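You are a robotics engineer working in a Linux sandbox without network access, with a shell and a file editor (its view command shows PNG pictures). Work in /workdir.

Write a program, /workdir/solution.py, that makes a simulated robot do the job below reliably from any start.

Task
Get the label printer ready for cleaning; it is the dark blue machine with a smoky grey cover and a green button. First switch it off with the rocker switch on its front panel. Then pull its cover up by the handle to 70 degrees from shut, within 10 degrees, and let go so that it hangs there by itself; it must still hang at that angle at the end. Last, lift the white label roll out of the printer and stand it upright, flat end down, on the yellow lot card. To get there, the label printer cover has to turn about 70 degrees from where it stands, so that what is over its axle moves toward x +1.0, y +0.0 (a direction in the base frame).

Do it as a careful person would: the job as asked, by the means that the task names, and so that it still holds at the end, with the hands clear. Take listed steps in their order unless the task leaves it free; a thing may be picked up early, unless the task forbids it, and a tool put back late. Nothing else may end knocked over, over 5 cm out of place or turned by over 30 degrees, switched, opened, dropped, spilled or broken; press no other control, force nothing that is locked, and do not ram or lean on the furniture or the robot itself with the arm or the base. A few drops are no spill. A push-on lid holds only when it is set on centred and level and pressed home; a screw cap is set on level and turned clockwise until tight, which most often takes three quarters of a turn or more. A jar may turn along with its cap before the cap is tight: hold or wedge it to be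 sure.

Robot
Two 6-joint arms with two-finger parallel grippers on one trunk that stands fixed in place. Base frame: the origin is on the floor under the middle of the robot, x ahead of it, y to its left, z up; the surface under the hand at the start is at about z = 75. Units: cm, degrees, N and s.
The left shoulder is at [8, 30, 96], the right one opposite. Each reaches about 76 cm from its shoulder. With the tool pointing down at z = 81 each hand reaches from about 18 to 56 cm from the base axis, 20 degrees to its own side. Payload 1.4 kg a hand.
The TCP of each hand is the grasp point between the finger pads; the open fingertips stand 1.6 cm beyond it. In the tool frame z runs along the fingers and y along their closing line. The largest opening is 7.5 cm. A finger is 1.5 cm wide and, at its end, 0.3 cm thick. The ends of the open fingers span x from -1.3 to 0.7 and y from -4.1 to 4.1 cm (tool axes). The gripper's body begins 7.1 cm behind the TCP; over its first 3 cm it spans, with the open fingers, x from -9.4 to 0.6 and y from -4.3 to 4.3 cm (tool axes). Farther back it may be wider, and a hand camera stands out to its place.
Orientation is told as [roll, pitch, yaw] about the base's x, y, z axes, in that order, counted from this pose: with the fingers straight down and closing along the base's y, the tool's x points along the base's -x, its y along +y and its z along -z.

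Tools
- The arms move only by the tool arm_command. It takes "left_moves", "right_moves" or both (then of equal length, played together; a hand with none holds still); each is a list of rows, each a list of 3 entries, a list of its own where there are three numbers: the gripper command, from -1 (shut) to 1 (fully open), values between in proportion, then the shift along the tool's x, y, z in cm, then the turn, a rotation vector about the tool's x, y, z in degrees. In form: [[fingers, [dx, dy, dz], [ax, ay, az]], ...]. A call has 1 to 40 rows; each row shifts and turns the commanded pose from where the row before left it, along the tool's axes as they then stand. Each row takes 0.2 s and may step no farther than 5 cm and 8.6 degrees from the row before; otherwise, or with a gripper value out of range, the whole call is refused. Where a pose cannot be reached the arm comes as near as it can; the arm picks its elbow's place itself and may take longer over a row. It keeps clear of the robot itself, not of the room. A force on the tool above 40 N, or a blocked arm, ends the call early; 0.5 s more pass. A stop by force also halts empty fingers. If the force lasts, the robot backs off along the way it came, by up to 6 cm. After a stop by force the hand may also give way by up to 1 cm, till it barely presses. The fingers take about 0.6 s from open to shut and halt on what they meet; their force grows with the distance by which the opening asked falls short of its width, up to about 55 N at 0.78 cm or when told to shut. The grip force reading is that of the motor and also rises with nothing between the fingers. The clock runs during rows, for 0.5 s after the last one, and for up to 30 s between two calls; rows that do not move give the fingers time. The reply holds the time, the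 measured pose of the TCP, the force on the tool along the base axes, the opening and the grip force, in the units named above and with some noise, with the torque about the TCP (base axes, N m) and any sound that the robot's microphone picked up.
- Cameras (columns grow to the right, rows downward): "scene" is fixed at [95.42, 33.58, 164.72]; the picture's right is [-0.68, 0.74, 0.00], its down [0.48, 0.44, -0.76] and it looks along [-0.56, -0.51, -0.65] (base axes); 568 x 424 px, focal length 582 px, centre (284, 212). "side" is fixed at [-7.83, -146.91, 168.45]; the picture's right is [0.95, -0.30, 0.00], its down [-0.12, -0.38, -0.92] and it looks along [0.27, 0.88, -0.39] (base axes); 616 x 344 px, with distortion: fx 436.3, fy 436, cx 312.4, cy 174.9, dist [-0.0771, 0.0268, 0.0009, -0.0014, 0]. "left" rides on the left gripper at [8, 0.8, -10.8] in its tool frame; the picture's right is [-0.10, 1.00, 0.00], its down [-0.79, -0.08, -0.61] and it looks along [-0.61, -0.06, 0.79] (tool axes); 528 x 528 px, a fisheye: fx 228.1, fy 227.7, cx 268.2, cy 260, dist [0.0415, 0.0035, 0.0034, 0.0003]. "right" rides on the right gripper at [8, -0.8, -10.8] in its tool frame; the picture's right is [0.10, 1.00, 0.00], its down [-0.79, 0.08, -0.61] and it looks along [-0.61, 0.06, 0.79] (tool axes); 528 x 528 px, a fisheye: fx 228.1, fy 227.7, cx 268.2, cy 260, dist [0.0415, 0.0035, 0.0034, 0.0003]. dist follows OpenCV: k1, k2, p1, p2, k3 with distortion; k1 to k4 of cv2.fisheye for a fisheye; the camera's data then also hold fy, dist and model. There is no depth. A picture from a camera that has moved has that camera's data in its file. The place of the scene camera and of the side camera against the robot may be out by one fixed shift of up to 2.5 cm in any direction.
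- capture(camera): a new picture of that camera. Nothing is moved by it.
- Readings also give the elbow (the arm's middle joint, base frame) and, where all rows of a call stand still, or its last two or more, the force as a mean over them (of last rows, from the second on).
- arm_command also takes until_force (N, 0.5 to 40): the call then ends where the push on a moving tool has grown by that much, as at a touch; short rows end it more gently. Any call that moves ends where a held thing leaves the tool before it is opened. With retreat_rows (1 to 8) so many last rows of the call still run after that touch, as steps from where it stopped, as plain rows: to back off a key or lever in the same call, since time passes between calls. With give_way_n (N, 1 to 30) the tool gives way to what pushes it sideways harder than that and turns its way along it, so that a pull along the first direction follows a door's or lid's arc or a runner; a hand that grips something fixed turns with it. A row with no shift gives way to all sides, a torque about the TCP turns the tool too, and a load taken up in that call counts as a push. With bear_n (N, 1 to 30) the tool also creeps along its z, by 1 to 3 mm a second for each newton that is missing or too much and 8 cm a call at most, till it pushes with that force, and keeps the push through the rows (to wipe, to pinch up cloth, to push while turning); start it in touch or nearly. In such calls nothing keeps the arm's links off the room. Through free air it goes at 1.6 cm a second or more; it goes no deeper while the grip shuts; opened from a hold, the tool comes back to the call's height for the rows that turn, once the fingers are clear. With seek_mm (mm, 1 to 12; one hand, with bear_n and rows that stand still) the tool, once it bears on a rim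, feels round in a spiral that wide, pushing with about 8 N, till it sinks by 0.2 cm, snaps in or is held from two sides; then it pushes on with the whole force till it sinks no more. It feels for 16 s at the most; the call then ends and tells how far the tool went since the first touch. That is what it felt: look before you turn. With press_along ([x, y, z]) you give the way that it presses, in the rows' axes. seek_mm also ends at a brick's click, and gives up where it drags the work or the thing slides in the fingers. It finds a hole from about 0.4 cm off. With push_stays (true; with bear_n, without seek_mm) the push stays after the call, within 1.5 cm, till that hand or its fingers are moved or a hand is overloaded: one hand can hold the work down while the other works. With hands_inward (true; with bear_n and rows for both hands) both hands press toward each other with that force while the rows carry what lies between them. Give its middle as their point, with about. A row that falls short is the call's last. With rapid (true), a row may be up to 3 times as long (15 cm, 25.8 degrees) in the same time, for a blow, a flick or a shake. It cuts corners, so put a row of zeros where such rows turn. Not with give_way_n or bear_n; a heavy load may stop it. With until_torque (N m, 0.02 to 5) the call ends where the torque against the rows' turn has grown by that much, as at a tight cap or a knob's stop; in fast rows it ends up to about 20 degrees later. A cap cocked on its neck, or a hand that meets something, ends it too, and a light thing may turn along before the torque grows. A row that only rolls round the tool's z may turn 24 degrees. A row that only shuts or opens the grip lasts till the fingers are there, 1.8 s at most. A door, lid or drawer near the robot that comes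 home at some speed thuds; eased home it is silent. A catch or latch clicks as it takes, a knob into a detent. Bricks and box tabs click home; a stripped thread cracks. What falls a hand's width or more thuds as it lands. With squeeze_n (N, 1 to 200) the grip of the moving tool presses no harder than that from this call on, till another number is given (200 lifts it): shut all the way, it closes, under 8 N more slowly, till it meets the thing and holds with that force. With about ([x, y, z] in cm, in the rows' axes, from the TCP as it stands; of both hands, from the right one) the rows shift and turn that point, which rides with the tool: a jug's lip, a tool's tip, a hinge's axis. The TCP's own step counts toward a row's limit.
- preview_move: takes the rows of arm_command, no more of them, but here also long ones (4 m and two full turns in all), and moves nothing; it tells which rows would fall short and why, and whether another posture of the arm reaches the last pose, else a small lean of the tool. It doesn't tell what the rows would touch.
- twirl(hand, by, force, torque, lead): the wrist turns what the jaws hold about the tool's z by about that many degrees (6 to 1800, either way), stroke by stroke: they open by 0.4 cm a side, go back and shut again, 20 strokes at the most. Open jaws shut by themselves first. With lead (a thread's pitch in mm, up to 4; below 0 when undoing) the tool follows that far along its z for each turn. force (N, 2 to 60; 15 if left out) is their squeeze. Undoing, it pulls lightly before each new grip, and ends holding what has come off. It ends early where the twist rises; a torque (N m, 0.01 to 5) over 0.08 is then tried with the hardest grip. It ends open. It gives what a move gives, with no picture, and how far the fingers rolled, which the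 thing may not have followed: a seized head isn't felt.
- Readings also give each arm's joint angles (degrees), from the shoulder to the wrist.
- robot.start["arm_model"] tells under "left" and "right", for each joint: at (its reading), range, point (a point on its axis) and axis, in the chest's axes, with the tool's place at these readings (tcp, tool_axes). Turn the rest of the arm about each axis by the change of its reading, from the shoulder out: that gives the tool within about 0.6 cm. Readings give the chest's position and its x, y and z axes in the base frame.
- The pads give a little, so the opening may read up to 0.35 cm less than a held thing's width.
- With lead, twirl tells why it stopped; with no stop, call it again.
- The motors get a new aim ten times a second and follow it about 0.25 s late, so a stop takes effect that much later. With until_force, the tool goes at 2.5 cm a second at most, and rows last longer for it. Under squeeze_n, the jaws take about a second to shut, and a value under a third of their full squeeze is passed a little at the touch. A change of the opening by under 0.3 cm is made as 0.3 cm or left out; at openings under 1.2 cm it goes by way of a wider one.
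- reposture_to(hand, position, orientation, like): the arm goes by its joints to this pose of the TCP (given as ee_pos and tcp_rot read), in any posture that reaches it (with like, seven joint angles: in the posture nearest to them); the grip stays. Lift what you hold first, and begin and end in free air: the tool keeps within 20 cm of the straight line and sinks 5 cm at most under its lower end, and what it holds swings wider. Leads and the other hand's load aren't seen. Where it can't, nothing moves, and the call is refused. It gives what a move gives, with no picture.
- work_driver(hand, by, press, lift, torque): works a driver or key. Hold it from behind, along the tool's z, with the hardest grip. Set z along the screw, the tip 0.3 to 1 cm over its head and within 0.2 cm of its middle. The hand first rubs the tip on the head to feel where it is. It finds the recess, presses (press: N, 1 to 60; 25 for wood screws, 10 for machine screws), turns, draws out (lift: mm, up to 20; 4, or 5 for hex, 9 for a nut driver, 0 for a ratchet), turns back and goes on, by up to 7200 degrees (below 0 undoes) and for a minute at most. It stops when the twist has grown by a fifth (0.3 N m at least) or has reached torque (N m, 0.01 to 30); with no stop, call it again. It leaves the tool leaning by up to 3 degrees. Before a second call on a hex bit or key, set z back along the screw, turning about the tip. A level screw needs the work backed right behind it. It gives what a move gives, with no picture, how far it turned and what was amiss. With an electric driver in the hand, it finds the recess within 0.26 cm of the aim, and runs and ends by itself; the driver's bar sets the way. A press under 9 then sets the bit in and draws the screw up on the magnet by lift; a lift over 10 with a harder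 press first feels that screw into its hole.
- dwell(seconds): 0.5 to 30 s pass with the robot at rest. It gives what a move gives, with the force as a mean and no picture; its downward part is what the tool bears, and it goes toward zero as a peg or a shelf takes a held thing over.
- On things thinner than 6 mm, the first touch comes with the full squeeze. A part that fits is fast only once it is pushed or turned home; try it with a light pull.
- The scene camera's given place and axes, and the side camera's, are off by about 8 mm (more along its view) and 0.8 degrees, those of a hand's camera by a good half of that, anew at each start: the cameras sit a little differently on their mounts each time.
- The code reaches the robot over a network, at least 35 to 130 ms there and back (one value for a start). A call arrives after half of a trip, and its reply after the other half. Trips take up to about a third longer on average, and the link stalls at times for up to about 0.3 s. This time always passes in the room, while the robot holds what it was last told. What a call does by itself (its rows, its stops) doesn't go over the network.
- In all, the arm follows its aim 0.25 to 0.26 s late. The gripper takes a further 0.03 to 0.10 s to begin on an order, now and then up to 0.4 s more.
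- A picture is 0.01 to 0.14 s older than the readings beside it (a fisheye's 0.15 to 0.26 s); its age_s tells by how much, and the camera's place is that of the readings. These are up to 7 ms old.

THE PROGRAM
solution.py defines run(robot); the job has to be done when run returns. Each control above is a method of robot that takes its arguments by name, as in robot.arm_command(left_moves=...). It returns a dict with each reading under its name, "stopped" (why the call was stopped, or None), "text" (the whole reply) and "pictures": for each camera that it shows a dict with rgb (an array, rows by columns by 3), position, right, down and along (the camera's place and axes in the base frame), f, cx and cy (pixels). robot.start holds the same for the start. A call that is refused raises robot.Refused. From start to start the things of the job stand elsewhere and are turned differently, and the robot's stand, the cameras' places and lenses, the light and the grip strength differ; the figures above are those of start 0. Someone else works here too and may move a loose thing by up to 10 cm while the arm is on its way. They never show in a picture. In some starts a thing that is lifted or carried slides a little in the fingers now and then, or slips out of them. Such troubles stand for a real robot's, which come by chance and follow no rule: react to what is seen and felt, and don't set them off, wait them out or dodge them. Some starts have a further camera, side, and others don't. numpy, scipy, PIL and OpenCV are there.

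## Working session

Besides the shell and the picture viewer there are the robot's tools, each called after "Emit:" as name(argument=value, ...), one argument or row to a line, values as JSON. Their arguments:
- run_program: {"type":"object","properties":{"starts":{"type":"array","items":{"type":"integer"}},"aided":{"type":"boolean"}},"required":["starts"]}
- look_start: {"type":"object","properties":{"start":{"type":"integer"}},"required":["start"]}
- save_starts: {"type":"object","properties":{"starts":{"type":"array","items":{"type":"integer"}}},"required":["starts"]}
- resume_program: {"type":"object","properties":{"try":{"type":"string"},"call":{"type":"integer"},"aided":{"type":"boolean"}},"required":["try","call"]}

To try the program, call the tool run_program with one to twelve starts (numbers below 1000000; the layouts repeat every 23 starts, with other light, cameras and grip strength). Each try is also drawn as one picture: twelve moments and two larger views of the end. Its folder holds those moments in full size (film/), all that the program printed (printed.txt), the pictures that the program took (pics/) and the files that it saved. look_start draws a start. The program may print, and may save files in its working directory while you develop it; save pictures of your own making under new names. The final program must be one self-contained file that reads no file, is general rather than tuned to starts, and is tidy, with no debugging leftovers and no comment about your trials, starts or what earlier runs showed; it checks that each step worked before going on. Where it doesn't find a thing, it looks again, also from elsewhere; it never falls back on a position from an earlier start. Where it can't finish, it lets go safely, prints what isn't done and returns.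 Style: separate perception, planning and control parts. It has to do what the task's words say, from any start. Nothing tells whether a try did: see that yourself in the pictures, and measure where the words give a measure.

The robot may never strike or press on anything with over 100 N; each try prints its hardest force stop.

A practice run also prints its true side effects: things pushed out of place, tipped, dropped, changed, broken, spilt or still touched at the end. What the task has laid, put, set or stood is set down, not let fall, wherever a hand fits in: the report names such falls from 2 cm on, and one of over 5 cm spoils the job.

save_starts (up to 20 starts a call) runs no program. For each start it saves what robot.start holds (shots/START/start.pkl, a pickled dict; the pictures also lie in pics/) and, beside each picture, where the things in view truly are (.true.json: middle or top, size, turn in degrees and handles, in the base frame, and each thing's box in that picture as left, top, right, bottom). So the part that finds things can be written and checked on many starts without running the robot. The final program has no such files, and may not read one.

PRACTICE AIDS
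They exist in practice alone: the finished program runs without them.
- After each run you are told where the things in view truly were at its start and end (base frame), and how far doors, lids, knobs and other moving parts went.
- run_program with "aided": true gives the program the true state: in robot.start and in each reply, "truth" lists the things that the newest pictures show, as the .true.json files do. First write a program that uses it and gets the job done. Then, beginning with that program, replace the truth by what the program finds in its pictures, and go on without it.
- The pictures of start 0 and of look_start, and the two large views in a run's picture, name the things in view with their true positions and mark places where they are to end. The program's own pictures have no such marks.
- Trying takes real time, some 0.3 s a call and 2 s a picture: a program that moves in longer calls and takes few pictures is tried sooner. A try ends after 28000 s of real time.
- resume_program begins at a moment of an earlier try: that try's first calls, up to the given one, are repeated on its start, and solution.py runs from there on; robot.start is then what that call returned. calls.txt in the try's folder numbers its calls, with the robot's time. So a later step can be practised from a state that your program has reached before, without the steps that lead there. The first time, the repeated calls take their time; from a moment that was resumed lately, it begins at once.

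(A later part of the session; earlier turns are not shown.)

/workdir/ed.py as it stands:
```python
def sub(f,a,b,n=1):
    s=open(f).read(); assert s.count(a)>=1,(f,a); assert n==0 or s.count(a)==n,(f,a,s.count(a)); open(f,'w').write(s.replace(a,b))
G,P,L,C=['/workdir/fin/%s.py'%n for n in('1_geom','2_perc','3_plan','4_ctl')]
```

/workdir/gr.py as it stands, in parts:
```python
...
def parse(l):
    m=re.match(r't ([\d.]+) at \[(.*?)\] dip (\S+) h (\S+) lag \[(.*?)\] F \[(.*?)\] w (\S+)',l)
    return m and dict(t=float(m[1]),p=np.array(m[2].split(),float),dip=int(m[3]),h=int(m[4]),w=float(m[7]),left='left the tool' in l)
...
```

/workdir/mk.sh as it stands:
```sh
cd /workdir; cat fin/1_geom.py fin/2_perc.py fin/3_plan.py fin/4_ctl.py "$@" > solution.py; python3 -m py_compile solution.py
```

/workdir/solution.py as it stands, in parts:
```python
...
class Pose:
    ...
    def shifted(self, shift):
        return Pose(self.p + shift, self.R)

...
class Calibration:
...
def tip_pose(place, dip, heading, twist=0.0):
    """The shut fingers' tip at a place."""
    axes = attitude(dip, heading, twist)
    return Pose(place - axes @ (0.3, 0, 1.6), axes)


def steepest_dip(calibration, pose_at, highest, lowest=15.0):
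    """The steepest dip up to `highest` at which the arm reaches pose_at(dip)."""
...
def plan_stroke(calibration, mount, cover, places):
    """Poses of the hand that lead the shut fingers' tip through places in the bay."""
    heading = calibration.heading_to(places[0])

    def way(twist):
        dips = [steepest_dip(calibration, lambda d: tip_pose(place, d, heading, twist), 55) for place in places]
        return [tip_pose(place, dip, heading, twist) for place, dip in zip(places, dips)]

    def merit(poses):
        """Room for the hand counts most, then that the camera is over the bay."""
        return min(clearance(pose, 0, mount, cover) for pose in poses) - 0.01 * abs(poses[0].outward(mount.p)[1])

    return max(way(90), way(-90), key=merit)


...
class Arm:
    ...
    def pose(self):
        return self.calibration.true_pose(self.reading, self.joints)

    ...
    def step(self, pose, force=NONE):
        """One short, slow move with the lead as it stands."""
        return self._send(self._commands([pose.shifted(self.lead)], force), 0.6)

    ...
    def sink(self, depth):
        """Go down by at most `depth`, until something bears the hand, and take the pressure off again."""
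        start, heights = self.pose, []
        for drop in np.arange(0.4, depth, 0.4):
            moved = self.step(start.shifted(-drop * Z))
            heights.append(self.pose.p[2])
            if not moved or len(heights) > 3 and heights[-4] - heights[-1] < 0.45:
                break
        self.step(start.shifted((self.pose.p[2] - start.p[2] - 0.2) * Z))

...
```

```bash
cd /workdir && cat > /tmp/e.py <<'EOF'
from ed import *
sub(C,'''        start, heights = self.pose, []
        for drop in np.arange(0.4, depth, 0.4):
            moved = self.step(start.shifted(-drop * Z))
            heights.append(self.pose.p[2])
            if not moved or len(heights) > 3 and heights[-4] - heights[-1] < 0.45:
                break
''','''        start, heights, loads = self.pose, [], []
        for drop in np.arange(0.4, depth, 0.4):
            moved = self.step(start.shifted(-drop * Z))
            heights.append(self.pose.p[2])
            loads.append(self.reply["right_wrist_force"][2])
            if not moved or loads[-1] > loads[0] + 8 or len(heights) > 3 and heights[-4] - heights[-1] < 0.45:
                break
''')
sub(L,'''    def way(twist):
        dips = [steepest_dip(calibration, lambda d: tip_pose(place, d, heading, twist), 55) for place in places]
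        return [tip_pose(place, dip, heading, twist) for place, dip in zip(places, dips)]
''','''    def pose_at(place, twist):
        highest = min(55, 73 - place[0])  # far back, a steeper hand would bring the wrist against the cover
        dip = steepest_dip(calibration, lambda d: tip_pose(place, d, heading, twist), highest)
        return tip_pose(place, dip, heading, twist)
''')
sub(L,'''    return max(way(90), way(-90), key=merit)''','''    return max(([pose_at(place, twist) for place in places] for twist in (90, -90)), key=merit)''')
EOF
PYTHONPATH=. python3 /tmp/e.py && bash mk.sh && awk 'length>120' solution.py | wc -l; python3 -m pyflakes solution.py 2>&1 | head; cat fin/2_perc.py
```

```text
0
python3.13: No module named pyflakes


# ==================================================================================================
# Perception
# ==================================================================================================

class Picture:
    """A hand camera's fisheye picture, with the camera's pose as the motors report it."""

    def __init__(self, data):
        self.rgb = np.asarray(data["rgb"], np.float32)
        self.reported = Pose.from_axes(data["position"], [data["right"], data["down"], data["along"]])
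        self.focal = np.array([data["f"], data.get("fy", data["f"])], float)
        self.centre = np.array([data["cx"], data["cy"]], float)
        self.dist = np.array(data["dist"], float)

    def _stretch(self, angle):
        square, k = angle * angle, self.dist
        return 1 + square * (k[0] + square * (k[1] + square * (k[2] + square * k[3])))

    def project(self, camera, points):
        local = camera.inward(points)
        radius = np.hypot(local[..., 0], local[..., 1]) + 1e-9
        angle = np.arctan2(radius, local[..., 2])
        return local[..., :2] * (angle * self._stretch(angle) / radius)[..., None] * self.focal + self.centre

    def ray(self, camera, pixel):
        flat = (np.asarray(pixel, float) - self.centre) / self.focal
        angle = radius = np.linalg.norm(flat) + 1e-9
        for _ in range(6):
            angle = radius / self._stretch(angle)
        return camera.R @ np.append(flat * np.sin(angle) / radius, np.cos(angle))


def sample(layer, pixels):
    """Values of a picture's layer at a 2-D array of pixel places."""
    pixels = np.asarray(pixels, np.float32)
    return cv2.remap(layer, pixels[..., 0], pixels[..., 1], cv2.INTER_LINEAR)


def colour_layers(rgb):
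    """Brightness, greenness and blueness on a log scale, so that light and colour cast only add constants."""
    red, green, blue = np.moveaxis(np.log(np.asarray(rgb, np.float32) + 12), -1, 0)
    return np.stack([(red + green + blue) / 3, 2 * green - red - blue, 1.5 * (blue - red)], -1)


class View:
    """A picture, the camera's pose for it, and a layer that is 1 where nothing hides the room."""

    def __init__(self, picture, camera, clear):
        self.picture, self.camera, self.clear = picture, camera, clear

    @classmethod
    def past_gripper(cls, picture, mount, opening):
        """The view in the tool's frame, without the gripper and the corners outside the lens's circle."""
        clear = np.zeros(picture.rgb.shape[:2], np.float32)
        cv2.circle(clear, (clear.shape[1] // 2, clear.shape[0] // 2), int(0.482 * min(clear.shape)), 1, -1)
        body = np.vstack([box_corners((-9.4, -0.4), (-4.6, 4.6), (-6.3, -10)), box_corners((-1,), (-4, 4), (-22,))])
        return cls(picture, mount, clear).without(body, *on_both_fingers(FINGER, opening))

    def without(self, *hulls):
        """The view less what lies behind these convex bodies."""
        clear = self.clear.copy()
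        for hull in hulls:
            outline = cv2.convexHull(self.pixels(hull).round().astype(np.int32))
            cv2.fillConvexPoly(clear, outline, 0)
            cv2.polylines(clear, [outline], True, 0, 9)
        return View(self.picture, self.camera, clear)

    def seen_from(self, camera):
        return View(self.picture, camera, self.clear)

    def pixels(self, points):
        return self.picture.project(self.camera, points)

    def colours(self, grid):
        return sample(self.picture.rgb, self.pixels(grid))

    def shows(self, grid):
        return sample(self.clear, self.pixels(grid)) > 0.99


def level_grid(xs, ys, height, step):
    return np.stack(np.meshgrid(np.arange(*xs, step), np.arange(*ys, step), [height], indexing="ij"), -1)[:, :, 0]


def best_match(image, pattern, weight):
    """The highest correlation of a pattern in an image, and its (column, row)."""
    scores = cv2.matchTemplate(image, pattern.astype(np.float32), cv2.TM_CCOEFF_NORMED, mask=weight.astype(np.float32))
    return cv2.minMaxLoc(np.nan_to_num(scores, nan=0.0, posinf=0.0, neginf=0.0))[1::2]


# ---- Fitting a model's edges to a picture

class Edges:
    """Points on colour edges, each with the way the edge runs, the way across it and the colour step across."""

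    def __init__(self):
        self.rows = []

    def point(self, place, along, across, before, after):
        self.rows.append((place, along, across, after - before))

    def line(self, start, end, across, before, after, spacing=0.5):
        start, end = np.asarray(start, float), np.asarray(end, float)
        count = max(2, round(np.linalg.norm(end - start) / spacing))
        for part in (np.arange(count) + 0.5) / count:
            self.point(start + part * (end - start), unit(end - start), across, before, after)

    def patch(self, patch, inside, outside, sides="lrtb", out=0.0):
        """The left, right, top and bottom sides of a part of the panel."""
        ((right, left), (low, high)), trim = patch, 0.25
        for side, start, end, across in (("l", (left, low + trim), (left, high - trim), Y),
                                         ("r", (right, low + trim), (right, high - trim), -Y),
                                         ("t", (right + trim, high), (left - trim, high), SLOPE),
                                         ("b", (right + trim, low), (left - trim, low), -SLOPE)):
            if side in sides:
                self.line(on_panel(*start, out), on_panel(*end, out), across, inside, outside)

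    def trace(self, view, reach):
        """Look `reach` pixels across each edge for its step: (points, pixels, normals, visible, found)."""
        points, along, across, steps = (np.array(column) for column in zip(*self.rows))
        pixels = view.pixels(points)
        tangents = unit(view.pixels(points + 0.05 * along) - pixels)
        normals = tangents[:, ::-1] * (1, -1)
        normals *= np.sign(np.sum((view.pixels(points + 0.05 * across) - pixels) * normals, -1))[:, None]
        offsets = np.arange(-reach - 1, reach + 1.01, 0.5)
        lines = pixels[:, None] + offsets[:, None] * normals[:, None]
        colours = sum(sample(view.picture.rgb, lines + side * tangents[:, None]) for side in (-1, 0, 1)) / 3
        change = colours[:, 4:] - colours[:, :-4]
        strength = np.einsum("nkc,nc->nk", change, unit(steps))
        alike = (strength > 0.6 * np.linalg.norm(change, axis=-1))[:, 1:-1]
        peaks = (strength[:, 1:-1] >= strength[:, 2:]) & (strength[:, 1:-1] > strength[:, :-2]) & alike
        merit = peaks * np.minimum(strength[:, 1:-1] / np.linalg.norm(steps, axis=-1)[:, None], 0.7)
        rows, index = np.arange(len(points)), np.argmax(merit * np.exp(-0.7 * (offsets[3:-3] / reach) ** 2), axis=1)
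        before, peak, after = (strength[rows, index + k] for k in range(3))
        offset = offsets[3:-3][index] + 0.25 * (after - before) / np.maximum(2 * peak - before - after, 1e-6)
        visible = view.shows(points[None])[0]
        found = visible & (merit[rows, index] > 0.1)
        return points, pixels + np.where(found, offset, 0.0)[:, None] * normals, normals, visible, found


def fit_camera(view, prior, points, pixels, normals, blur, sway=5.0, pivot=None):
    """The view with its camera moved so that the points fall on the lines through the pixels.

    The camera is kept near the prior: within about `sway` degrees, turned about the pivot or else on the spot."""
    pivot = prior.p if pivot is None else pivot

    def misfit(change):
        camera = view.camera.nudged(change)
        gaps = np.sum((view.picture.project(camera, points) - pixels) * normals, -1)
        shift, swing = camera.inward(pivot) - prior.inward(pivot), turn_vector(camera.R @ prior.R.T)
        return np.concatenate([gaps / blur, shift / 1.5, swing / sway])

    return view.seen_from(view.camera.nudged(least_squares(misfit, np.zeros(6), loss="cauchy", max_nfev=20).x))


def fit_edges(view, prior, edges, reaches, least_share, least_count, **options):
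    """The camera's exact pose against a model, or None if too few of the model's edge points are there."""
    for reach in reaches:
        points, pixels, normals, visible, found = edges.trace(view, reach)
        view = fit_camera(view, prior, points[found], pixels[found], normals[found], reach / 5, **options)
    good = np.sum(found & (np.abs(np.sum((view.pixels(points) - pixels) * normals, -1)) < 1.0))
    return view.camera if good >= max(least_count, least_share * visible.sum()) else None


def fit_level_thing(view, guess, edges_for, least_share, least_count):
    """The pose of a thing that stands level near a guess, or None."""
    prior = guess.inverse() @ view.camera
    camera = fit_edges(view.seen_from(prior), prior, edges_for(prior.p), (8, 5, 3, 2.5), least_share, least_count,
                       sway=0.3, pivot=NONE)
    return None if camera is None else view.camera @ camera.inverse()


# ---- The gripper

def find_fingertip(picture, pixel):
    """Pixel place of a dark fingertip against a light ground, near `pixel`, or None."""
    (left, top), zoom = pixel.astype(int) - 26, 4
    window = cv2.GaussianBlur(picture.rgb[..., :2].mean(-1), (0, 0), 0.6)[top:top + 66, left:left + 52]
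    window = cv2.resize(window, None, fx=zoom, fy=zoom, interpolation=cv2.INTER_CUBIC)
    dark, light = np.percentile(window, (6, 75))
    mask = cv2.morphologyEx((window < (dark + light) / 2).astype(np.uint8), cv2.MORPH_OPEN, np.ones((9, 9), np.uint8))
    labels = cv2.connectedComponents(mask)[1]
    if light < 1.5 * dark or not labels[-1].any():
        return None
    rows, columns = np.nonzero(labels == np.bincount(labels[-1][labels[-1] > 0]).argmax())
    near_end, farther = (np.sum(rows == rows.min() + zoom * depth) / zoom for depth in (2, 12))
    if rows.min() == 0 or near_end > 9 or not 6 < farther < 20:
        return None
    end = np.array([columns[rows < rows.min() + 2 * zoom].mean(), rows.min()])
    return (end + 0.5) / zoom - 0.5 + (left, top)


def measure_mount(picture, mount, opening):
    """The camera's true pose on the hand, from where it sees the fingertips, or None."""
    points = on_both_fingers(FINGERTIP, opening)
    tips = [find_fingertip(picture, pixel) for pixel in picture.project(mount, points)]
    if any(tip is None for tip in tips):
        return None

    def misfit(change):
        gaps = (picture.project(mount.nudged(change), points) - tips).ravel()
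        return np.concatenate([gaps / 0.3, change[:3] / 0.35, change[3:] / 0.4])

    return mount.nudged(least_squares(misfit, np.zeros(6)).x)


# ---- The printer

def printer_edges(eye, shut):
    """The printer's edges that show from the place `eye`, with the cover shut or raised."""
    edges = Edges()
    edges.patch(SWITCH_LABEL, WHITE, GREY)
    edges.patch(BUTTON_LABEL, WHITE, GREY, "lrb")
    edges.patch(DISPLAY, BLACK, GREY, out=DISPLAY_OUT)
    edges.patch(PLATE, GREY, BLUE, "t")
    if eye[0] < FOOT[0] - 1:
        edges.patch(PLATE, GREY, BLUE, "b")
        edges.line(FOOT - 10 * Y, FOOT + 10 * Y, -X - Z, BLUE, WOOD, 1.0)
    if eye[0] < 1:
        for side in (Y, -Y):
            edges.line(HEAD + 4.5 * side, HEAD + 10 * side, X + Z, BLUE, 0.5 * GREY)
    if shut:
        bar = HINGE + HANDLE
        for side in np.outer((1, -1), unit(np.cross(bar - eye, Y))):
            edges.line(bar + BAR_RADIUS * side - 2.5 * Y, bar + BAR_RADIUS * side + 2.5 * Y, side, 0.5 * GREY, STEEL)
    elif eye[2] - RIM_HEIGHT > 0.17 * (BAY_BACK - eye[0]):
        for x, across, before, after in ((RIM_FRONT, X, 0.7 * GREY, BLUE), (BAY_FRONT, X, BLUE, 0.5 * BLUE),
                                         (BAY_BACK, -X, BLUE, 0.7 * BLUE)):
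            edges.line((x, -9.5, RIM_HEIGHT), (x, 9.5, RIM_HEIGHT), across, before, after, 0.7)
        for y in (BAY_SIDE, -BAY_SIDE):
            edges.line((11, y, RIM_HEIGHT), (27.2, y, RIM_HEIGHT), -np.sign(y) * Y, BLUE, 0.6 * BLUE, 0.7)
    return edges


def match_panel(view):
    """The view with its camera roughly corrected by the panel's pattern of colours, and how alike that is."""
    step, play = 1 / 3, 15
    wide_left, wide_up = np.meshgrid(step * np.arange(-33 - play, 34 + play), step * np.arange(-16 - play, 19 + play))
    left, up = wide_left[play:-play, play:-play], wide_up[play:-play, play:-play]

    def within(patch, trim=0.0):
        (right_end, left_end), (low, high) = patch
        return (left > right_end + trim) & (left < left_end - trim) & (up > low + trim) & (up < high - trim)

    pattern = np.tile(BLUE, left.shape + (1,))
    for patch, colour in ((PLATE, GREY), (SWITCH_LABEL, WHITE), (SWITCH, GREY), (BUTTON_LABEL, 0.8 * WHITE),
                          (DISPLAY, 2 * BLACK), (BUTTON, GREEN)):
        pattern[within(patch)] = colour
    pattern = cv2.GaussianBlur(colour_layers(pattern), (0, 0), 0.8)
    layers = colour_layers(cv2.GaussianBlur(view.picture.rgb, (0, 0), 0.8))
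    likeness, matched = -1.0, None
    for scale in (0.86, 0.93, 1.0, 1.07, 1.15):
        for tilt in np.radians(np.arange(-9, 10, 3)):
            cos, sin = scale * np.cos(tilt), scale * np.sin(tilt)
            pixels = view.pixels(on_panel(cos * wide_left - sin * wide_up, sin * wide_left + cos * wide_up))
            score, (column, row) = best_match(sample(layers, pixels), pattern, ~within(DISPLAY, 0.3))
            if score > likeness:
                likeness, matched = score, pixels[row:row + left.shape[0]:8, column:column + left.shape[1]:11]
    points, pixels = on_panel(left[::8, ::11], up[::8, ::11]).reshape(-1, 3), matched.reshape(-1, 2)
    normals = np.repeat(np.eye(2), len(points), axis=0)
    return fit_camera(view, view.camera, np.tile(points, (2, 1)), np.tile(pixels, (2, 1)), normals, 8.0), likeness


def locate_camera(view, shut):
    """The camera's true pose in the printer's frame, found near where the view has it, or None."""
    def fit(start):
        return fit_edges(start, view.camera, printer_edges(start.camera.p, shut), (14, 9, 6, 4, 2.5), 0.82, 110)

    camera = fit(view)
    if camera is None:
        rough, likeness = match_panel(view)
        camera = fit(rough) if likeness > 0.4 else None
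    return camera


def find_printer(view):
    """The printer's pose in the base frame, tried behind each green spot of the view, or None."""
    greenness = colour_layers(cv2.GaussianBlur(view.picture.rgb, (0, 0), 1.0))[..., 1] * view.clear
    spots = cv2.GaussianBlur(greenness, (0, 0), 3) - cv2.GaussianBlur(greenness, (0, 0), 10)
    rows, columns = np.nonzero((spots == cv2.dilate(spots, np.ones((25, 25), np.uint8))) & (spots > 0.15))
    order = np.argsort(-spots[rows, columns])[:6]
    button = on_panel(*np.mean(BUTTON, axis=1), BUTTON_OUT)
    for yaw in (0, 25, -25):
        for pixel in zip(columns[order], rows[order]):
            ray = view.picture.ray(view.camera, pixel)
            if ray[2] > -0.2:
                continue
            spot = view.camera.p + ray * (TABLE_IN_BASE - TABLE + button[2] - view.camera.p[2]) / ray[2]
            guess = Pose(spot - turn(Z * yaw) @ button, turn(Z * yaw))
            camera = locate_camera(view.seen_from(guess.inverse() @ view.camera), shut=True)
            if camera is not None:
                return view.camera @ camera.inverse()
    return None


def display_is_lit(view):
    (right, left), (low, high) = DISPLAY
    grid = on_panel(*np.meshgrid(np.arange(right + 0.4, left - 0.4, 0.1), np.arange(low + 0.4, high - 0.4, 0.1)),
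                    DISPLAY_OUT)
    colours = view.colours(grid)
    return np.mean(colours[..., 1] - colours[..., 0] > 20) > 0.2


def measure_cover(view):
    """The raised cover's angle, from the size and place of its dark handle, or None."""
    step, play = 0.1, 15
    inner = np.s_[play:-play, play:-play]
    left, out = np.meshgrid(step * np.arange(-50 - play, 51 + play), step * np.arange(-18 - play, 13 + play))
    past_bend = np.maximum(np.stack([np.abs(left) - HANDLE_SPAN, out]) + HANDLE_BEND, 0)
    off_bar = np.abs(np.linalg.norm(past_bend, axis=0) - HANDLE_BEND)[inner]
    pattern, weight = np.clip((off_bar - 0.3) / 0.3, 0, 1), (off_bar < 0.9) | (out[inner] > -1)
    shut_grid = HANDLE + np.multiply.outer(left, Y) + np.multiply.outer(out, turn(Y * HANDLE_RISE) @ -X)
    brightness = colour_layers(view.picture.rgb)[..., 0]
    best_score, best_angle = 0.72, None
    for angle in np.arange(10.0, 101.0):
        grid = cover_frame(angle).outward(shut_grid)
        score = best_match(sample(brightness, view.pixels(grid)), pattern, weight)[0]
        if score > best_score:
            best_score, best_angle = score, angle if view.shows(grid[inner]).mean() > 0.8 else None
    return best_angle


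# ---- The roll and the card

def roll_edges(eye):
    edges, ground = Edges(), np.array([125.0, 125.0, 95.0])
    for angle in range(0, 360, 9):
        out, along = turn(Z * angle).T[:2]
        edges.point(CORE_RADIUS * out, along, out, BROWN, WHITE)
        faces_eye = (eye - ROLL_RADIUS * out) @ out > 0
        edges.point(ROLL_RADIUS * out, along, out, WHITE, 0.6 * WHITE + 0.4 * ground if faces_eye else ground)
    spread = np.degrees(np.arccos(min(1.0, ROLL_RADIUS / np.hypot(*eye[:2]))))
    if spread > 50:
        for side in (1, -1):
            out = turn(Z * (bearing(eye) + side * spread))[:, 0]
            edges.line(ROLL_RADIUS * out - 0.3 * Z, ROLL_RADIUS * out - 3.5 * Z, out, WHITE, ground, 0.4)
    return edges


def find_roll(view, xs, ys, floor):
    """Middle of the top face of a roll that stands on `floor` within these bounds, or None."""
    step, wider = 0.2, np.array([-5.0, 5.0])
    grid = level_grid(xs + wider, ys + wider, floor + ROLL_HEIGHT, step)
    whiteness, visible = np.log(view.colours(grid).min(-1) + 12), view.shows(grid).astype(np.float32)
    across, along = np.meshgrid(*2 * [step * np.arange(-23, 24)])
    radius, sector = np.hypot(across, along), np.floor(np.arctan2(along, across) / np.pi * 3) % 6

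    def mean(part):
        kernel = (part / part.sum()).astype(np.float32)
        share = cv2.filter2D(visible, -1, kernel, borderType=cv2.BORDER_CONSTANT)
        return np.ma.masked_array(cv2.filter2D(whiteness * visible, -1, kernel) / np.maximum(share, 0.01), share < 0.4)

    ring = np.ma.stack([mean((radius > 2.4) & (radius < 3.2) & (sector == k)) for k in range(6)])
    contrast = (ring.min(0) - mean(radius < 1.6)).filled(0.0) * (ring.count(0) >= 4)
    for _ in range(3):
        best = np.unravel_index(contrast.argmax(), contrast.shape)
        if contrast[best] < 0.25:
            break
        roll = fit_level_thing(view, Pose(grid[best]), roll_edges, 0.55, 36)
        if roll is not None and abs(roll.p[2] - grid[best][2]) < 1.5:
            return roll.p
        contrast[np.linalg.norm(grid - grid[best], axis=-1) < 3] = 0
    return None


def fallen_likeness(view, whiteness, roll):
    """How well the whiteness agrees with the outline and the core of a roll that lies at this pose."""
    def outline(points):
        return cv2.convexHull((8 * view.pixels(roll.outward(points))).astype(np.int32))

    white, around = np.zeros((2, *whiteness.shape), np.uint8)
    body, ahead = outline(roll_hull() + ROLL_HEIGHT / 2 * Z), roll.inward(view.camera.p)[2]
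    cv2.fillConvexPoly(white, body, 255, cv2.LINE_AA, 3)
    cv2.polylines(around, [body], True, 255, 17, shift=3)
    near = ((white | around) > 0) & (view.clear > 0)
    if abs(ahead) > ROLL_HEIGHT / 2:
        cv2.fillConvexPoly(white, outline(circle(CORE_RADIUS) + np.sign(ahead) * ROLL_HEIGHT / 2 * Z), 0, shift=3)
    if min(np.sum(white[near] > 128), np.sum(white[near] < 128)) < 200:
        return 0.0
    return np.corrcoef(white[near], whiteness[near])[0, 1]


def find_fallen_roll(view, xs, ys, floor):
    """The pose of a roll that lies on its side on `floor`, in its middle and with z along its axis, or None."""
    def pose_for(values):
        return Pose((*values[:2], floor + ROLL_RADIUS), attitude(0, values[2]))

    view = view.without(*(box_corners(*wall.T) for wall, outward in zip(BAY_WALLS, (-X, Y, -Y))
                          if floor > TABLE and (view.camera.p - wall.mean(0)) @ outward > 0))
    whiteness, wider = np.log(view.picture.rgb.min(-1) + 12), np.array([-4.0, 4.0])
    grid = level_grid(xs + wider, ys + wider, floor + ROLL_RADIUS, 0.5)
    flat, visible = sample(whiteness, view.pixels(grid)), view.shows(grid)
    if not visible.any():
        return None
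    flat[~visible] = np.median(flat[visible])
    spots = cv2.GaussianBlur(flat, (0, 0), 4) - cv2.GaussianBlur(flat, (0, 0), 10)
    peaks = spots == cv2.dilate(spots, np.ones((9, 9), np.uint8))
    steps = np.vstack([NONE, np.diag([1.5, 1.5, 20])])
    fits = [minimize(lambda values: -fallen_likeness(view, whiteness, pose_for(values)), NONE, method="Nelder-Mead",
                     options={"initial_simplex": steps + (x, y, yaw), "maxfev": 70})
            for x, y, _ in grid[peaks][np.argsort(-spots[peaks])[:3]] for yaw in range(0, 180, 45)]
    best = min(fits, key=lambda fit: fit.fun)
    return pose_for(best.x) if -best.fun > 0.86 else None


def find_card(view, xs, ys):
    """The pose of the yellow card on the table within these bounds, or None."""
    step, wider = 0.25, np.array([-7.0, 7.0])
    grid = level_grid(xs + wider, ys + wider, TABLE, step)
    colours, visible = np.log(view.colours(grid) + 12), view.shows(grid)
    if visible.mean() < 0.05:
        return None
    yellowness = colours[..., :2].min(-1) - colours[..., 2]
    votes = (np.sign(yellowness - np.percentile(yellowness[visible], 70) - 0.2) * visible).astype(np.float32)
    offsets = level_grid((-7.5, 7.51), (-7.5, 7.51), 0.0, step)
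    best_share, guess = 0.12, None
    for yaw in range(-90, 90, 5):
        inside = np.all(np.abs(offsets @ turn(Z * yaw))[..., :2] < CARD_SIZE / 2, axis=-1)
        shares = cv2.filter2D(votes, -1, (inside / inside.sum()).astype(np.float32), borderType=cv2.BORDER_CONSTANT)
        if shares.max() > best_share:
            best_share, guess = shares.max(), Pose(grid[shares > shares.max() - 0.005][0], turn(Z * yaw))
    if guess is None:
        return None
    near = visible & np.all(np.abs(guess.inward(grid))[..., :2] < CARD_SIZE / 2 + 2, axis=-1)
    return fit_card(guess, view.camera.p, grid[near], yellowness[near])


def fit_card(guess, eye, places, yellowness):
    """The card's pose that best explains the yellowness seen toward these places on the table, or None."""
    def pose_for(change):
        return guess.nudged(np.insert(change, 3, (0, 0)))

    def cover_for(change):
        spots = pose_for(change).inward(eye + (places - eye) * (1 + change[2] / (TABLE - eye[2])))
        return np.clip(0.5 + np.min(CARD_SIZE / 2 - np.abs(spots[:, :2]), axis=-1) / 0.8, 0, 1)

    inside = cover_for(np.zeros(4)) > 0.5
    low, high = np.median(yellowness[~inside]), np.median(yellowness[inside])
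    seen = np.clip((yellowness - low) / (high - low), 0, 1)
    change = least_squares(lambda c: np.append(cover_for(c) - seen, c[2]), np.zeros(4), max_nfev=20).x
    agreement = np.mean(np.abs(cover_for(change) - seen) < 0.5)
    return pose_for(change) if agreement > 0.92 and abs(change[2]) < 2.5 else None


# ---- The arm's true pose

class Calibration:
    """Links the motors' readings to the hand's true pose in the printer's frame.

    The unknowns are six joint offsets and the printer's place and turn. Until the printer
    has been seen they are all zero, so that poses are those of the base frame."""

    def __init__(self, kinematics):
        self.kinematics = kinematics
        self.values = np.zeros(10)
        self.sightings = []

    @staticmethod
    def _printer(values):
        return Pose(values[6:9], turn(Z * values[9]))

    @property
    def printer(self):
        return self._printer(self.values)

    def place_printer(self, pose):
        self.values[6:] = *pose.p, bearing(pose.R[:, 0])

    def true_pose(self, reading, joints, values=None):
        values = self.values if values is None else values
        return self._printer(values).inverse() @ self.kinematics.bent(reading, joints, values[:6])

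    def command_for(self, pose, joints, force=NONE):
        """The pose to command, and the joints there, for the hand to stand at `pose` and push with `force`."""
        pose, offsets = self.printer @ pose, self.values[:6]
        joints = self.kinematics.solve(pose, joints + offsets)[0]
        bend = self.kinematics.bend_for(joints, self.printer.R @ force)
        told = np.clip(joints - offsets + bend, *self.kinematics.limits.T)
        return self.kinematics.bent(pose, joints, told - joints), told

    def heading_to(self, place):
        """The bearing of a place from the shoulder, which is where the arm reaches farthest."""
        return bearing(place - self.printer.inward(self.kinematics.points[0]))

    def reaches(self, pose, spare):
        """Whether the arm reaches `pose` with `spare` cm left over."""
        farther = self.printer @ pose.shifted(spare * turn(Z * self.heading_to(pose.p))[:, 0])
        joints = self.kinematics.solve(farther, self.kinematics.home)[0]
        reading = self.kinematics.bent(farther, joints, -self.values[:6])
        return self.kinematics.solve(reading, joints - self.values[:6])[1] < 0.05

    def learn(self, reading, joints, seen):
        """Take in a true pose that the camera has measured; the newest one counts most."""
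        self.sightings = self.sightings[-19:] + [(reading, joints, seen)]
        spreads = [0.4] * (len(self.sightings) - 1) + [0.04]

        def misfit(values):
            rows = [values[:6] / 3.0, [values[9] / 20.0]]
            for (*readings, measured), spread in zip(self.sightings, spreads):
                pose = self.true_pose(*readings, values)
                rows += [(pose.p - measured.p) / spread, turn_vector(pose.R @ measured.R.T) / (3 * spread)]
            return np.concatenate(rows)

        self.values = least_squares(misfit, self.values, max_nfev=15).x
```

```bash
cd /workdir && python3 - <<'EOF'
import ast,re,collections
src=open('solution.py').read(); t=ast.parse(src)
defs=[n.name for n in ast.walk(t) if isinstance(n,(ast.FunctionDef,ast.ClassDef))]
defs+=[x.id for n in ast.walk(t) if isinstance(n,ast.Assign) for tg in n.targets for x in ast.walk(tg) if isinstance(x,ast.Name)]
for d in sorted(set(defs)):
    if len(re.findall(r'\b%s\b'%re.escape(d),src))<2: print('unused',d)
print(len(src.splitlines()),'lines'); print('truth' in src, 'open(' in src, 'pickle' in src)
EOF
cp solution.py keep/v2.py; md5sum solution.py
```

```text
unused __matmul__
unused run
1415 lines
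False False False
b23b8ccea48662510e0dd306983cf43a  solution.py
```

Emit:
run_program(
  starts=[1034,1035,1036,1037,1038,1039,1040,1041,1042,1043,1044,1045],
)

```text
start 1034: the program ran to its end; ended at 176 s after 133 calls; force stops 0; side effects: none; picture: runs/041_start1034/film.png
truly, at the start (base frame, cm): label printer power switch middle [48.2, -1.2, 82.8], turned to 50.0 degrees (shut 0.0, open 50.0); label printer cover middle [67.9, -10.0, 92.8], turned to -0.0 degrees (shut 0.0, open 100.0); lot card middle [29.0, -7.0, 75.0], turned -85.0 degrees; date coder heat switch middle [47.3, 34.0, 81.8], turned to -0.0 degrees (shut 0.0, open 50.0); check weigher power switch middle [49.2, -37.2, 82.8], turned to 50.0 degrees (shut 0.0, open 50.0); pre-inked stamp middle [35.0, -21.0, 78.9], turned -90.0 degrees; label printer print button middle [49.0, -17.8, 82.9], slid to -0.0 (shut 0.0, open 0.5); packing list middle [32.0, 20.0, 75.0], its own corners [[23.9, 10.0, 75.0], [38.6, 9.0, 75.0], [40.1, 30.0, 75.0], [25.4, 31.0, 75.0]], 100% lying open; sample pouch middle [32.0, 52.0, 75.2]; check weigher tare button middle [50.0, -58.0, 82.9], slid to -0.0 (shut 0.0, open 0.5); check weigher pan middle [65.5, -48.0, 86.8], slid to -0.0 (shut -0.3, open 1.1); pouch sealer time dial middle [47.9, 62.0, 82.2], turned to 0.0 degrees (shut 0.0, open 120.0); date coder arm middle [70.0, 24.0, 105.8], turned to -0.0 degrees (shut 0.0, open 34.0); pouch sealer power switch middle [48.2, 69.5, 82.8], turned to 50.0 degrees (shut 0.0, open 50.0); sample pouch middle [32.0, 68.0, 75.2]; code scanner power switch middle [49.2, -72.0, 82.8], turned to 50.0 degrees (shut 0.0, open 50.0)
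truly, at the end (base frame, cm): label printer power switch middle [47.3, -1.2, 81.8], turned to -0.0 degrees (shut 0.0, open 50.0); label printer cover middle [75.6, -10.0, 101.8], turned to 69.5 degrees (shut 0.0, open 100.0); started label roll middle [29.1, -6.8, 77.8], turned -72.0 degrees; lot card middle [29.2, -6.7, 75.0], turned -85.0 degrees; date coder heat switch middle [47.3, 34.0, 81.8], turned to -0.0 degrees (shut 0.0, open 50.0); packing list middle [32.0, 20.0, 75.0], its own corners [[23.9, 10.0, 75.0], [38.6, 9.0, 75.0], [40.1, 30.0, 75.0], [25.4, 31.0, 75.0]], 100% lying open; label printer print button middle [49.0, -17.8, 82.9], slid to -0.0 (shut 0.0, open 0.5); sample pouch middle [32.0, 52.0, 75.2]; pre-inked stamp middle [35.0, -21.0, 78.9], turned -90.0 degrees; pouch sealer time dial middle [47.9, 62.0, 82.2], turned to 0.0 degrees (shut 0.0, open 120.0); date coder arm middle [70.0, 24.0, 105.8], turned to -0.0 degrees (shut 0.0, open 34.0); check weigher power switch middle [49.2, -37.2, 82.8], turned to 50.0 degrees (shut 0.0, open 50.0); pouch sealer power switch middle [48.2, 69.5, 82.8], turned to 50.0 degrees (shut 0.0, open 50.0); sample pouch middle [32.0, 68.0, 75.2]
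truly, parts that move: label printer power switch turns from 0 (shut) to 50 (open) degrees: 50 at the start, -0 to 50 on the way, -0 at the end; label printer cover turns from 0 (shut) to 100 (open) degrees: -0 at the start, -0 to 69.5 on the way, 69.5 at the end; date coder heat switch turns from 0 (shut) to 50 (open) degrees: -0 at the start, -0 to -0 on the way, -0 at the end; check weigher power switch turns from 0 (shut) to 50 (open) degrees: 50 at the start, 50 to 50 on the way, 50 at the end; label printer print button slides from 0 (shut) to 5 (open) mm: -0 at the start, -0 to -0 on the way, -0 at the end; check weigher tare button slides from 0 (shut) to 5 (open) mm: -0 at the start, -0 to -0 on the way, -0 at the end; check weigher pan slides from -3 (shut) to 11 (open) mm: -0 at the start, -0 to -0 on the way, -0 at the end; pouch sealer time dial turns from 0 (shut) to 120 (open) degrees: 0 at the start, 0 to 0 on the way, 0 at the end
The printer is off, its cover hangs at 69 degrees and the roll stands on the lot card.

start 1035: the program ran to its end; ended at 155 s after 127 calls; force stops 1, the hardest at 40 N; side effects: none; picture: runs/041_start1035/film.png
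truly, at the start (base frame, cm): label printer power switch middle [43.2, -6.2, 82.8], turned to 50.0 degrees (shut 0.0, open 50.0); label printer cover middle [62.9, -15.0, 92.8], turned to -0.0 degrees (shut 0.0, open 100.0); lot card middle [24.0, -12.0, 75.0], turned -85.0 degrees; date coder heat switch middle [42.3, 29.0, 81.8], turned to -0.0 degrees (shut 0.0, open 50.0); label printer print button middle [44.0, -22.8, 82.9], slid to -0.0 (shut 0.0, open 0.5); check weigher power switch middle [44.2, -42.2, 82.8], turned to 50.0 degrees (shut 0.0, open 50.0); pre-inked stamp middle [30.0, -26.0, 78.9], turned -90.0 degrees; packing list middle [27.0, 15.0, 75.0], its own corners [[18.9, 5.0, 75.0], [33.6, 4.0, 75.0], [35.1, 25.0, 75.0], [20.4, 26.0, 75.0]], 100% lying open; sample pouch middle [27.0, 47.0, 75.2]; pouch sealer time dial middle [42.9, 57.0, 82.2], turned to 0.0 degrees (shut 0.0, open 120.0); check weigher pan middle [60.5, -53.0, 86.8], slid to -0.0 (shut -0.3, open 1.1); date coder arm middle [65.0, 19.0, 105.8], turned to -0.0 degrees (shut 0.0, open 34.0); check weigher tare button middle [45.0, -63.0, 82.9], slid to -0.0 (shut 0.0, open 0.5); pouch sealer power switch middle [43.2, 64.5, 82.8], turned to 50.0 degrees (shut 0.0, open 50.0); sample pouch middle [27.0, 63.0, 75.2]; pouch sealer arm middle [62.4, 60.0, 96.4], turned to -0.0 degrees (shut 0.0, open 32.0)
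truly, at the end (base frame, cm): label printer power switch middle [42.3, -6.2, 81.8], turned to -0.0 degrees (shut 0.0, open 50.0); label printer cover middle [70.6, -15.0, 101.8], turned to 69.6 degrees (shut 0.0, open 100.0); started label roll middle [23.9, -11.8, 77.8], turned 97.0 degrees; lot card middle [24.2, -11.7, 75.0], turned -85.0 degrees; date coder heat switch middle [42.3, 29.0, 81.8], turned to -0.0 degrees (shut 0.0, open 50.0); packing list middle [27.0, 15.0, 75.0], its own corners [[18.9, 5.0, 75.0], [33.6, 4.0, 75.0], [35.1, 25.0, 75.0], [20.4, 26.0, 75.0]], 100% lying open; sample pouch middle [27.0, 47.0, 75.2]; label printer print button middle [44.0, -22.8, 82.9], slid to -0.0 (shut 0.0, open 0.5); pouch sealer time dial middle [42.9, 57.0, 82.2], turned to 0.0 degrees (shut 0.0, open 120.0); pre-inked stamp middle [30.0, -26.0, 78.9], turned -90.0 degrees; date coder arm middle [65.0, 19.0, 105.8], turned to -0.0 degrees (shut 0.0, open 34.0); pouch sealer power switch middle [43.2, 64.5, 82.8], turned to 50.0 degrees (shut 0.0, open 50.0); check weigher power switch middle [44.2, -42.2, 82.8], turned to 50.0 degrees (shut 0.0, open 50.0); sample pouch middle [27.0, 63.0, 75.2]; pouch sealer arm middle [62.4, 60.0, 96.4], turned to -0.0 degrees (shut 0.0, open 32.0)
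truly, parts that move: label printer power switch turns from 0 (shut) to 50 (open) degrees: 50 at the start, -0 to 50 on the way, -0 at the end; label printer cover turns from 0 (shut) to 100 (open) degrees: -0 at the start, -0 to 69.8 on the way, 69.6 at the end; date coder heat switch turns from 0 (shut) to 50 (open) degrees: -0 at the start, -0 to -0 on the way, -0 at the end; label printer print button slides from 0 (shut) to 5 (open) mm: -0 at the start, -0 to -0 on the way, -0 at the end; check weigher power switch turns from 0 (shut) to 50 (open) degrees: 50 at the start, 50 to 50 on the way, 50 at the end; pouch sealer time dial turns from 0 (shut) to 120 (open) degrees: 0 at the start, 0 to 0 on the way, 0 at the end; check weigher pan slides from -3 (shut) to 11 (open) mm: -0 at the start, -0 to -0 on the way, -0 at the end; date coder arm turns from 0 (shut) to 34 (open) degrees: -0 at the start, -0 to -0 on the way, -0 at the end
The printer is off, its cover hangs at 71 degrees and the roll stands on the lot card.

start 1036: the program ran to its end; ended at 216 s after 165 calls; force stops 1, the hardest at 40 N; side effects: none; picture: runs/041_start1036/film.png
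truly, at the start (base frame, cm): label printer power switch middle [48.2, -1.2, 82.8], turned to 50.0 degrees (shut 0.0, open 50.0); label printer cover middle [67.9, -10.0, 92.8], turned to -0.0 degrees (shut 0.0, open 100.0); lot card middle [29.0, -7.0, 75.0], turned -85.0 degrees; date coder heat switch middle [47.3, 34.0, 81.8], turned to -0.0 degrees (shut 0.0, open 50.0); check weigher power switch middle [49.2, -37.2, 82.8], turned to 50.0 degrees (shut 0.0, open 50.0); pre-inked stamp middle [35.0, -21.0, 78.9], turned -90.0 degrees; label printer print button middle [49.0, -17.8, 82.9], slid to -0.0 (shut 0.0, open 0.5); packing list middle [32.0, 20.0, 75.0], its own corners [[23.9, 10.0, 75.0], [38.6, 9.0, 75.0], [40.1, 30.0, 75.0], [25.4, 31.0, 75.0]], 100% lying open; sample pouch middle [32.0, 52.0, 75.2]; check weigher tare button middle [50.0, -58.0, 82.9], slid to -0.0 (shut 0.0, open 0.5); check weigher pan middle [65.5, -48.0, 86.8], slid to -0.0 (shut -0.3, open 1.1); pouch sealer time dial middle [47.9, 62.0, 82.2], turned to 0.0 degrees (shut 0.0, open 120.0); date coder arm middle [70.0, 24.0, 105.8], turned to -0.0 degrees (shut 0.0, open 34.0); pouch sealer power switch middle [48.2, 69.5, 82.8], turned to 50.0 degrees (shut 0.0, open 50.0); sample pouch middle [32.0, 68.0, 75.2]; code scanner power switch middle [49.2, -72.0, 82.8], turned to 50.0 degrees (shut 0.0, open 50.0)
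truly, at the end (base frame, cm): label printer power switch middle [47.3, -1.2, 81.8], turned to -0.0 degrees (shut 0.0, open 50.0); label printer cover middle [75.8, -10.0, 101.8], turned to 70.6 degrees (shut 0.0, open 100.0); started label roll middle [29.1, -6.9, 77.8], turned -179.0 degrees; lot card middle [29.0, -7.0, 75.0], turned -85.0 degrees; date coder heat switch middle [47.3, 34.0, 81.8], turned to -0.0 degrees (shut 0.0, open 50.0); packing list middle [32.0, 20.0, 75.0], its own corners [[23.9, 10.0, 75.0], [38.6, 9.0, 75.0], [40.1, 30.0, 75.0], [25.4, 31.0, 75.0]], 100% lying open; label printer print button middle [49.0, -17.8, 82.9], slid to -0.0 (shut 0.0, open 0.5); sample pouch middle [32.0, 52.0, 75.2]; pre-inked stamp middle [35.0, -21.0, 78.9], turned -90.0 degrees; pouch sealer time dial middle [47.9, 62.0, 82.2], turned to 0.0 degrees (shut 0.0, open 120.0); date coder arm middle [70.0, 24.0, 105.8], turned to -0.0 degrees (shut 0.0, open 34.0); check weigher power switch middle [49.2, -37.2, 82.8], turned to 50.0 degrees (shut 0.0, open 50.0); pouch sealer power switch middle [48.2, 69.5, 82.8], turned to 50.0 degrees (shut 0.0, open 50.0); sample pouch middle [32.0, 68.0, 75.2]
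truly, parts that move: label printer power switch turns from 0 (shut) to 50 (open) degrees: 50 at the start, -0 to 50 on the way, -0 at the end; label printer cover turns from 0 (shut) to 100 (open) degrees: -0 at the start, -0 to 71.3 on the way, 70.6 at the end; date coder heat switch turns from 0 (shut) to 50 (open) degrees: -0 at the start, -0 to -0 on the way, -0 at the end; check weigher power switch turns from 0 (shut) to 50 (open) degrees: 50 at the start, 50 to 50 on the way, 50 at the end; label printer print button slides from 0 (shut) to 5 (open) mm: -0 at the start, -0 to -0 on the way, -0 at the end; check weigher tare button slides from 0 (shut) to 5 (open) mm: -0 at the start, -0 to -0 on the way, -0 at the end; check weigher pan slides from -3 (shut) to 11 (open) mm: -0 at the start, -0 to -0 on the way, -0 at the end; pouch sealer time dial turns from 0 (shut) to 120 (open) degrees: 0 at the start, 0 to 0 on the way, 0 at the end
The printer is off, its cover hangs at 71 degrees and the roll stands on the lot card.

start 1037: the program ran to its end; ended at 142 s after 109 calls; force stops 0; side effects: none; picture: runs/041_start1037/film.png
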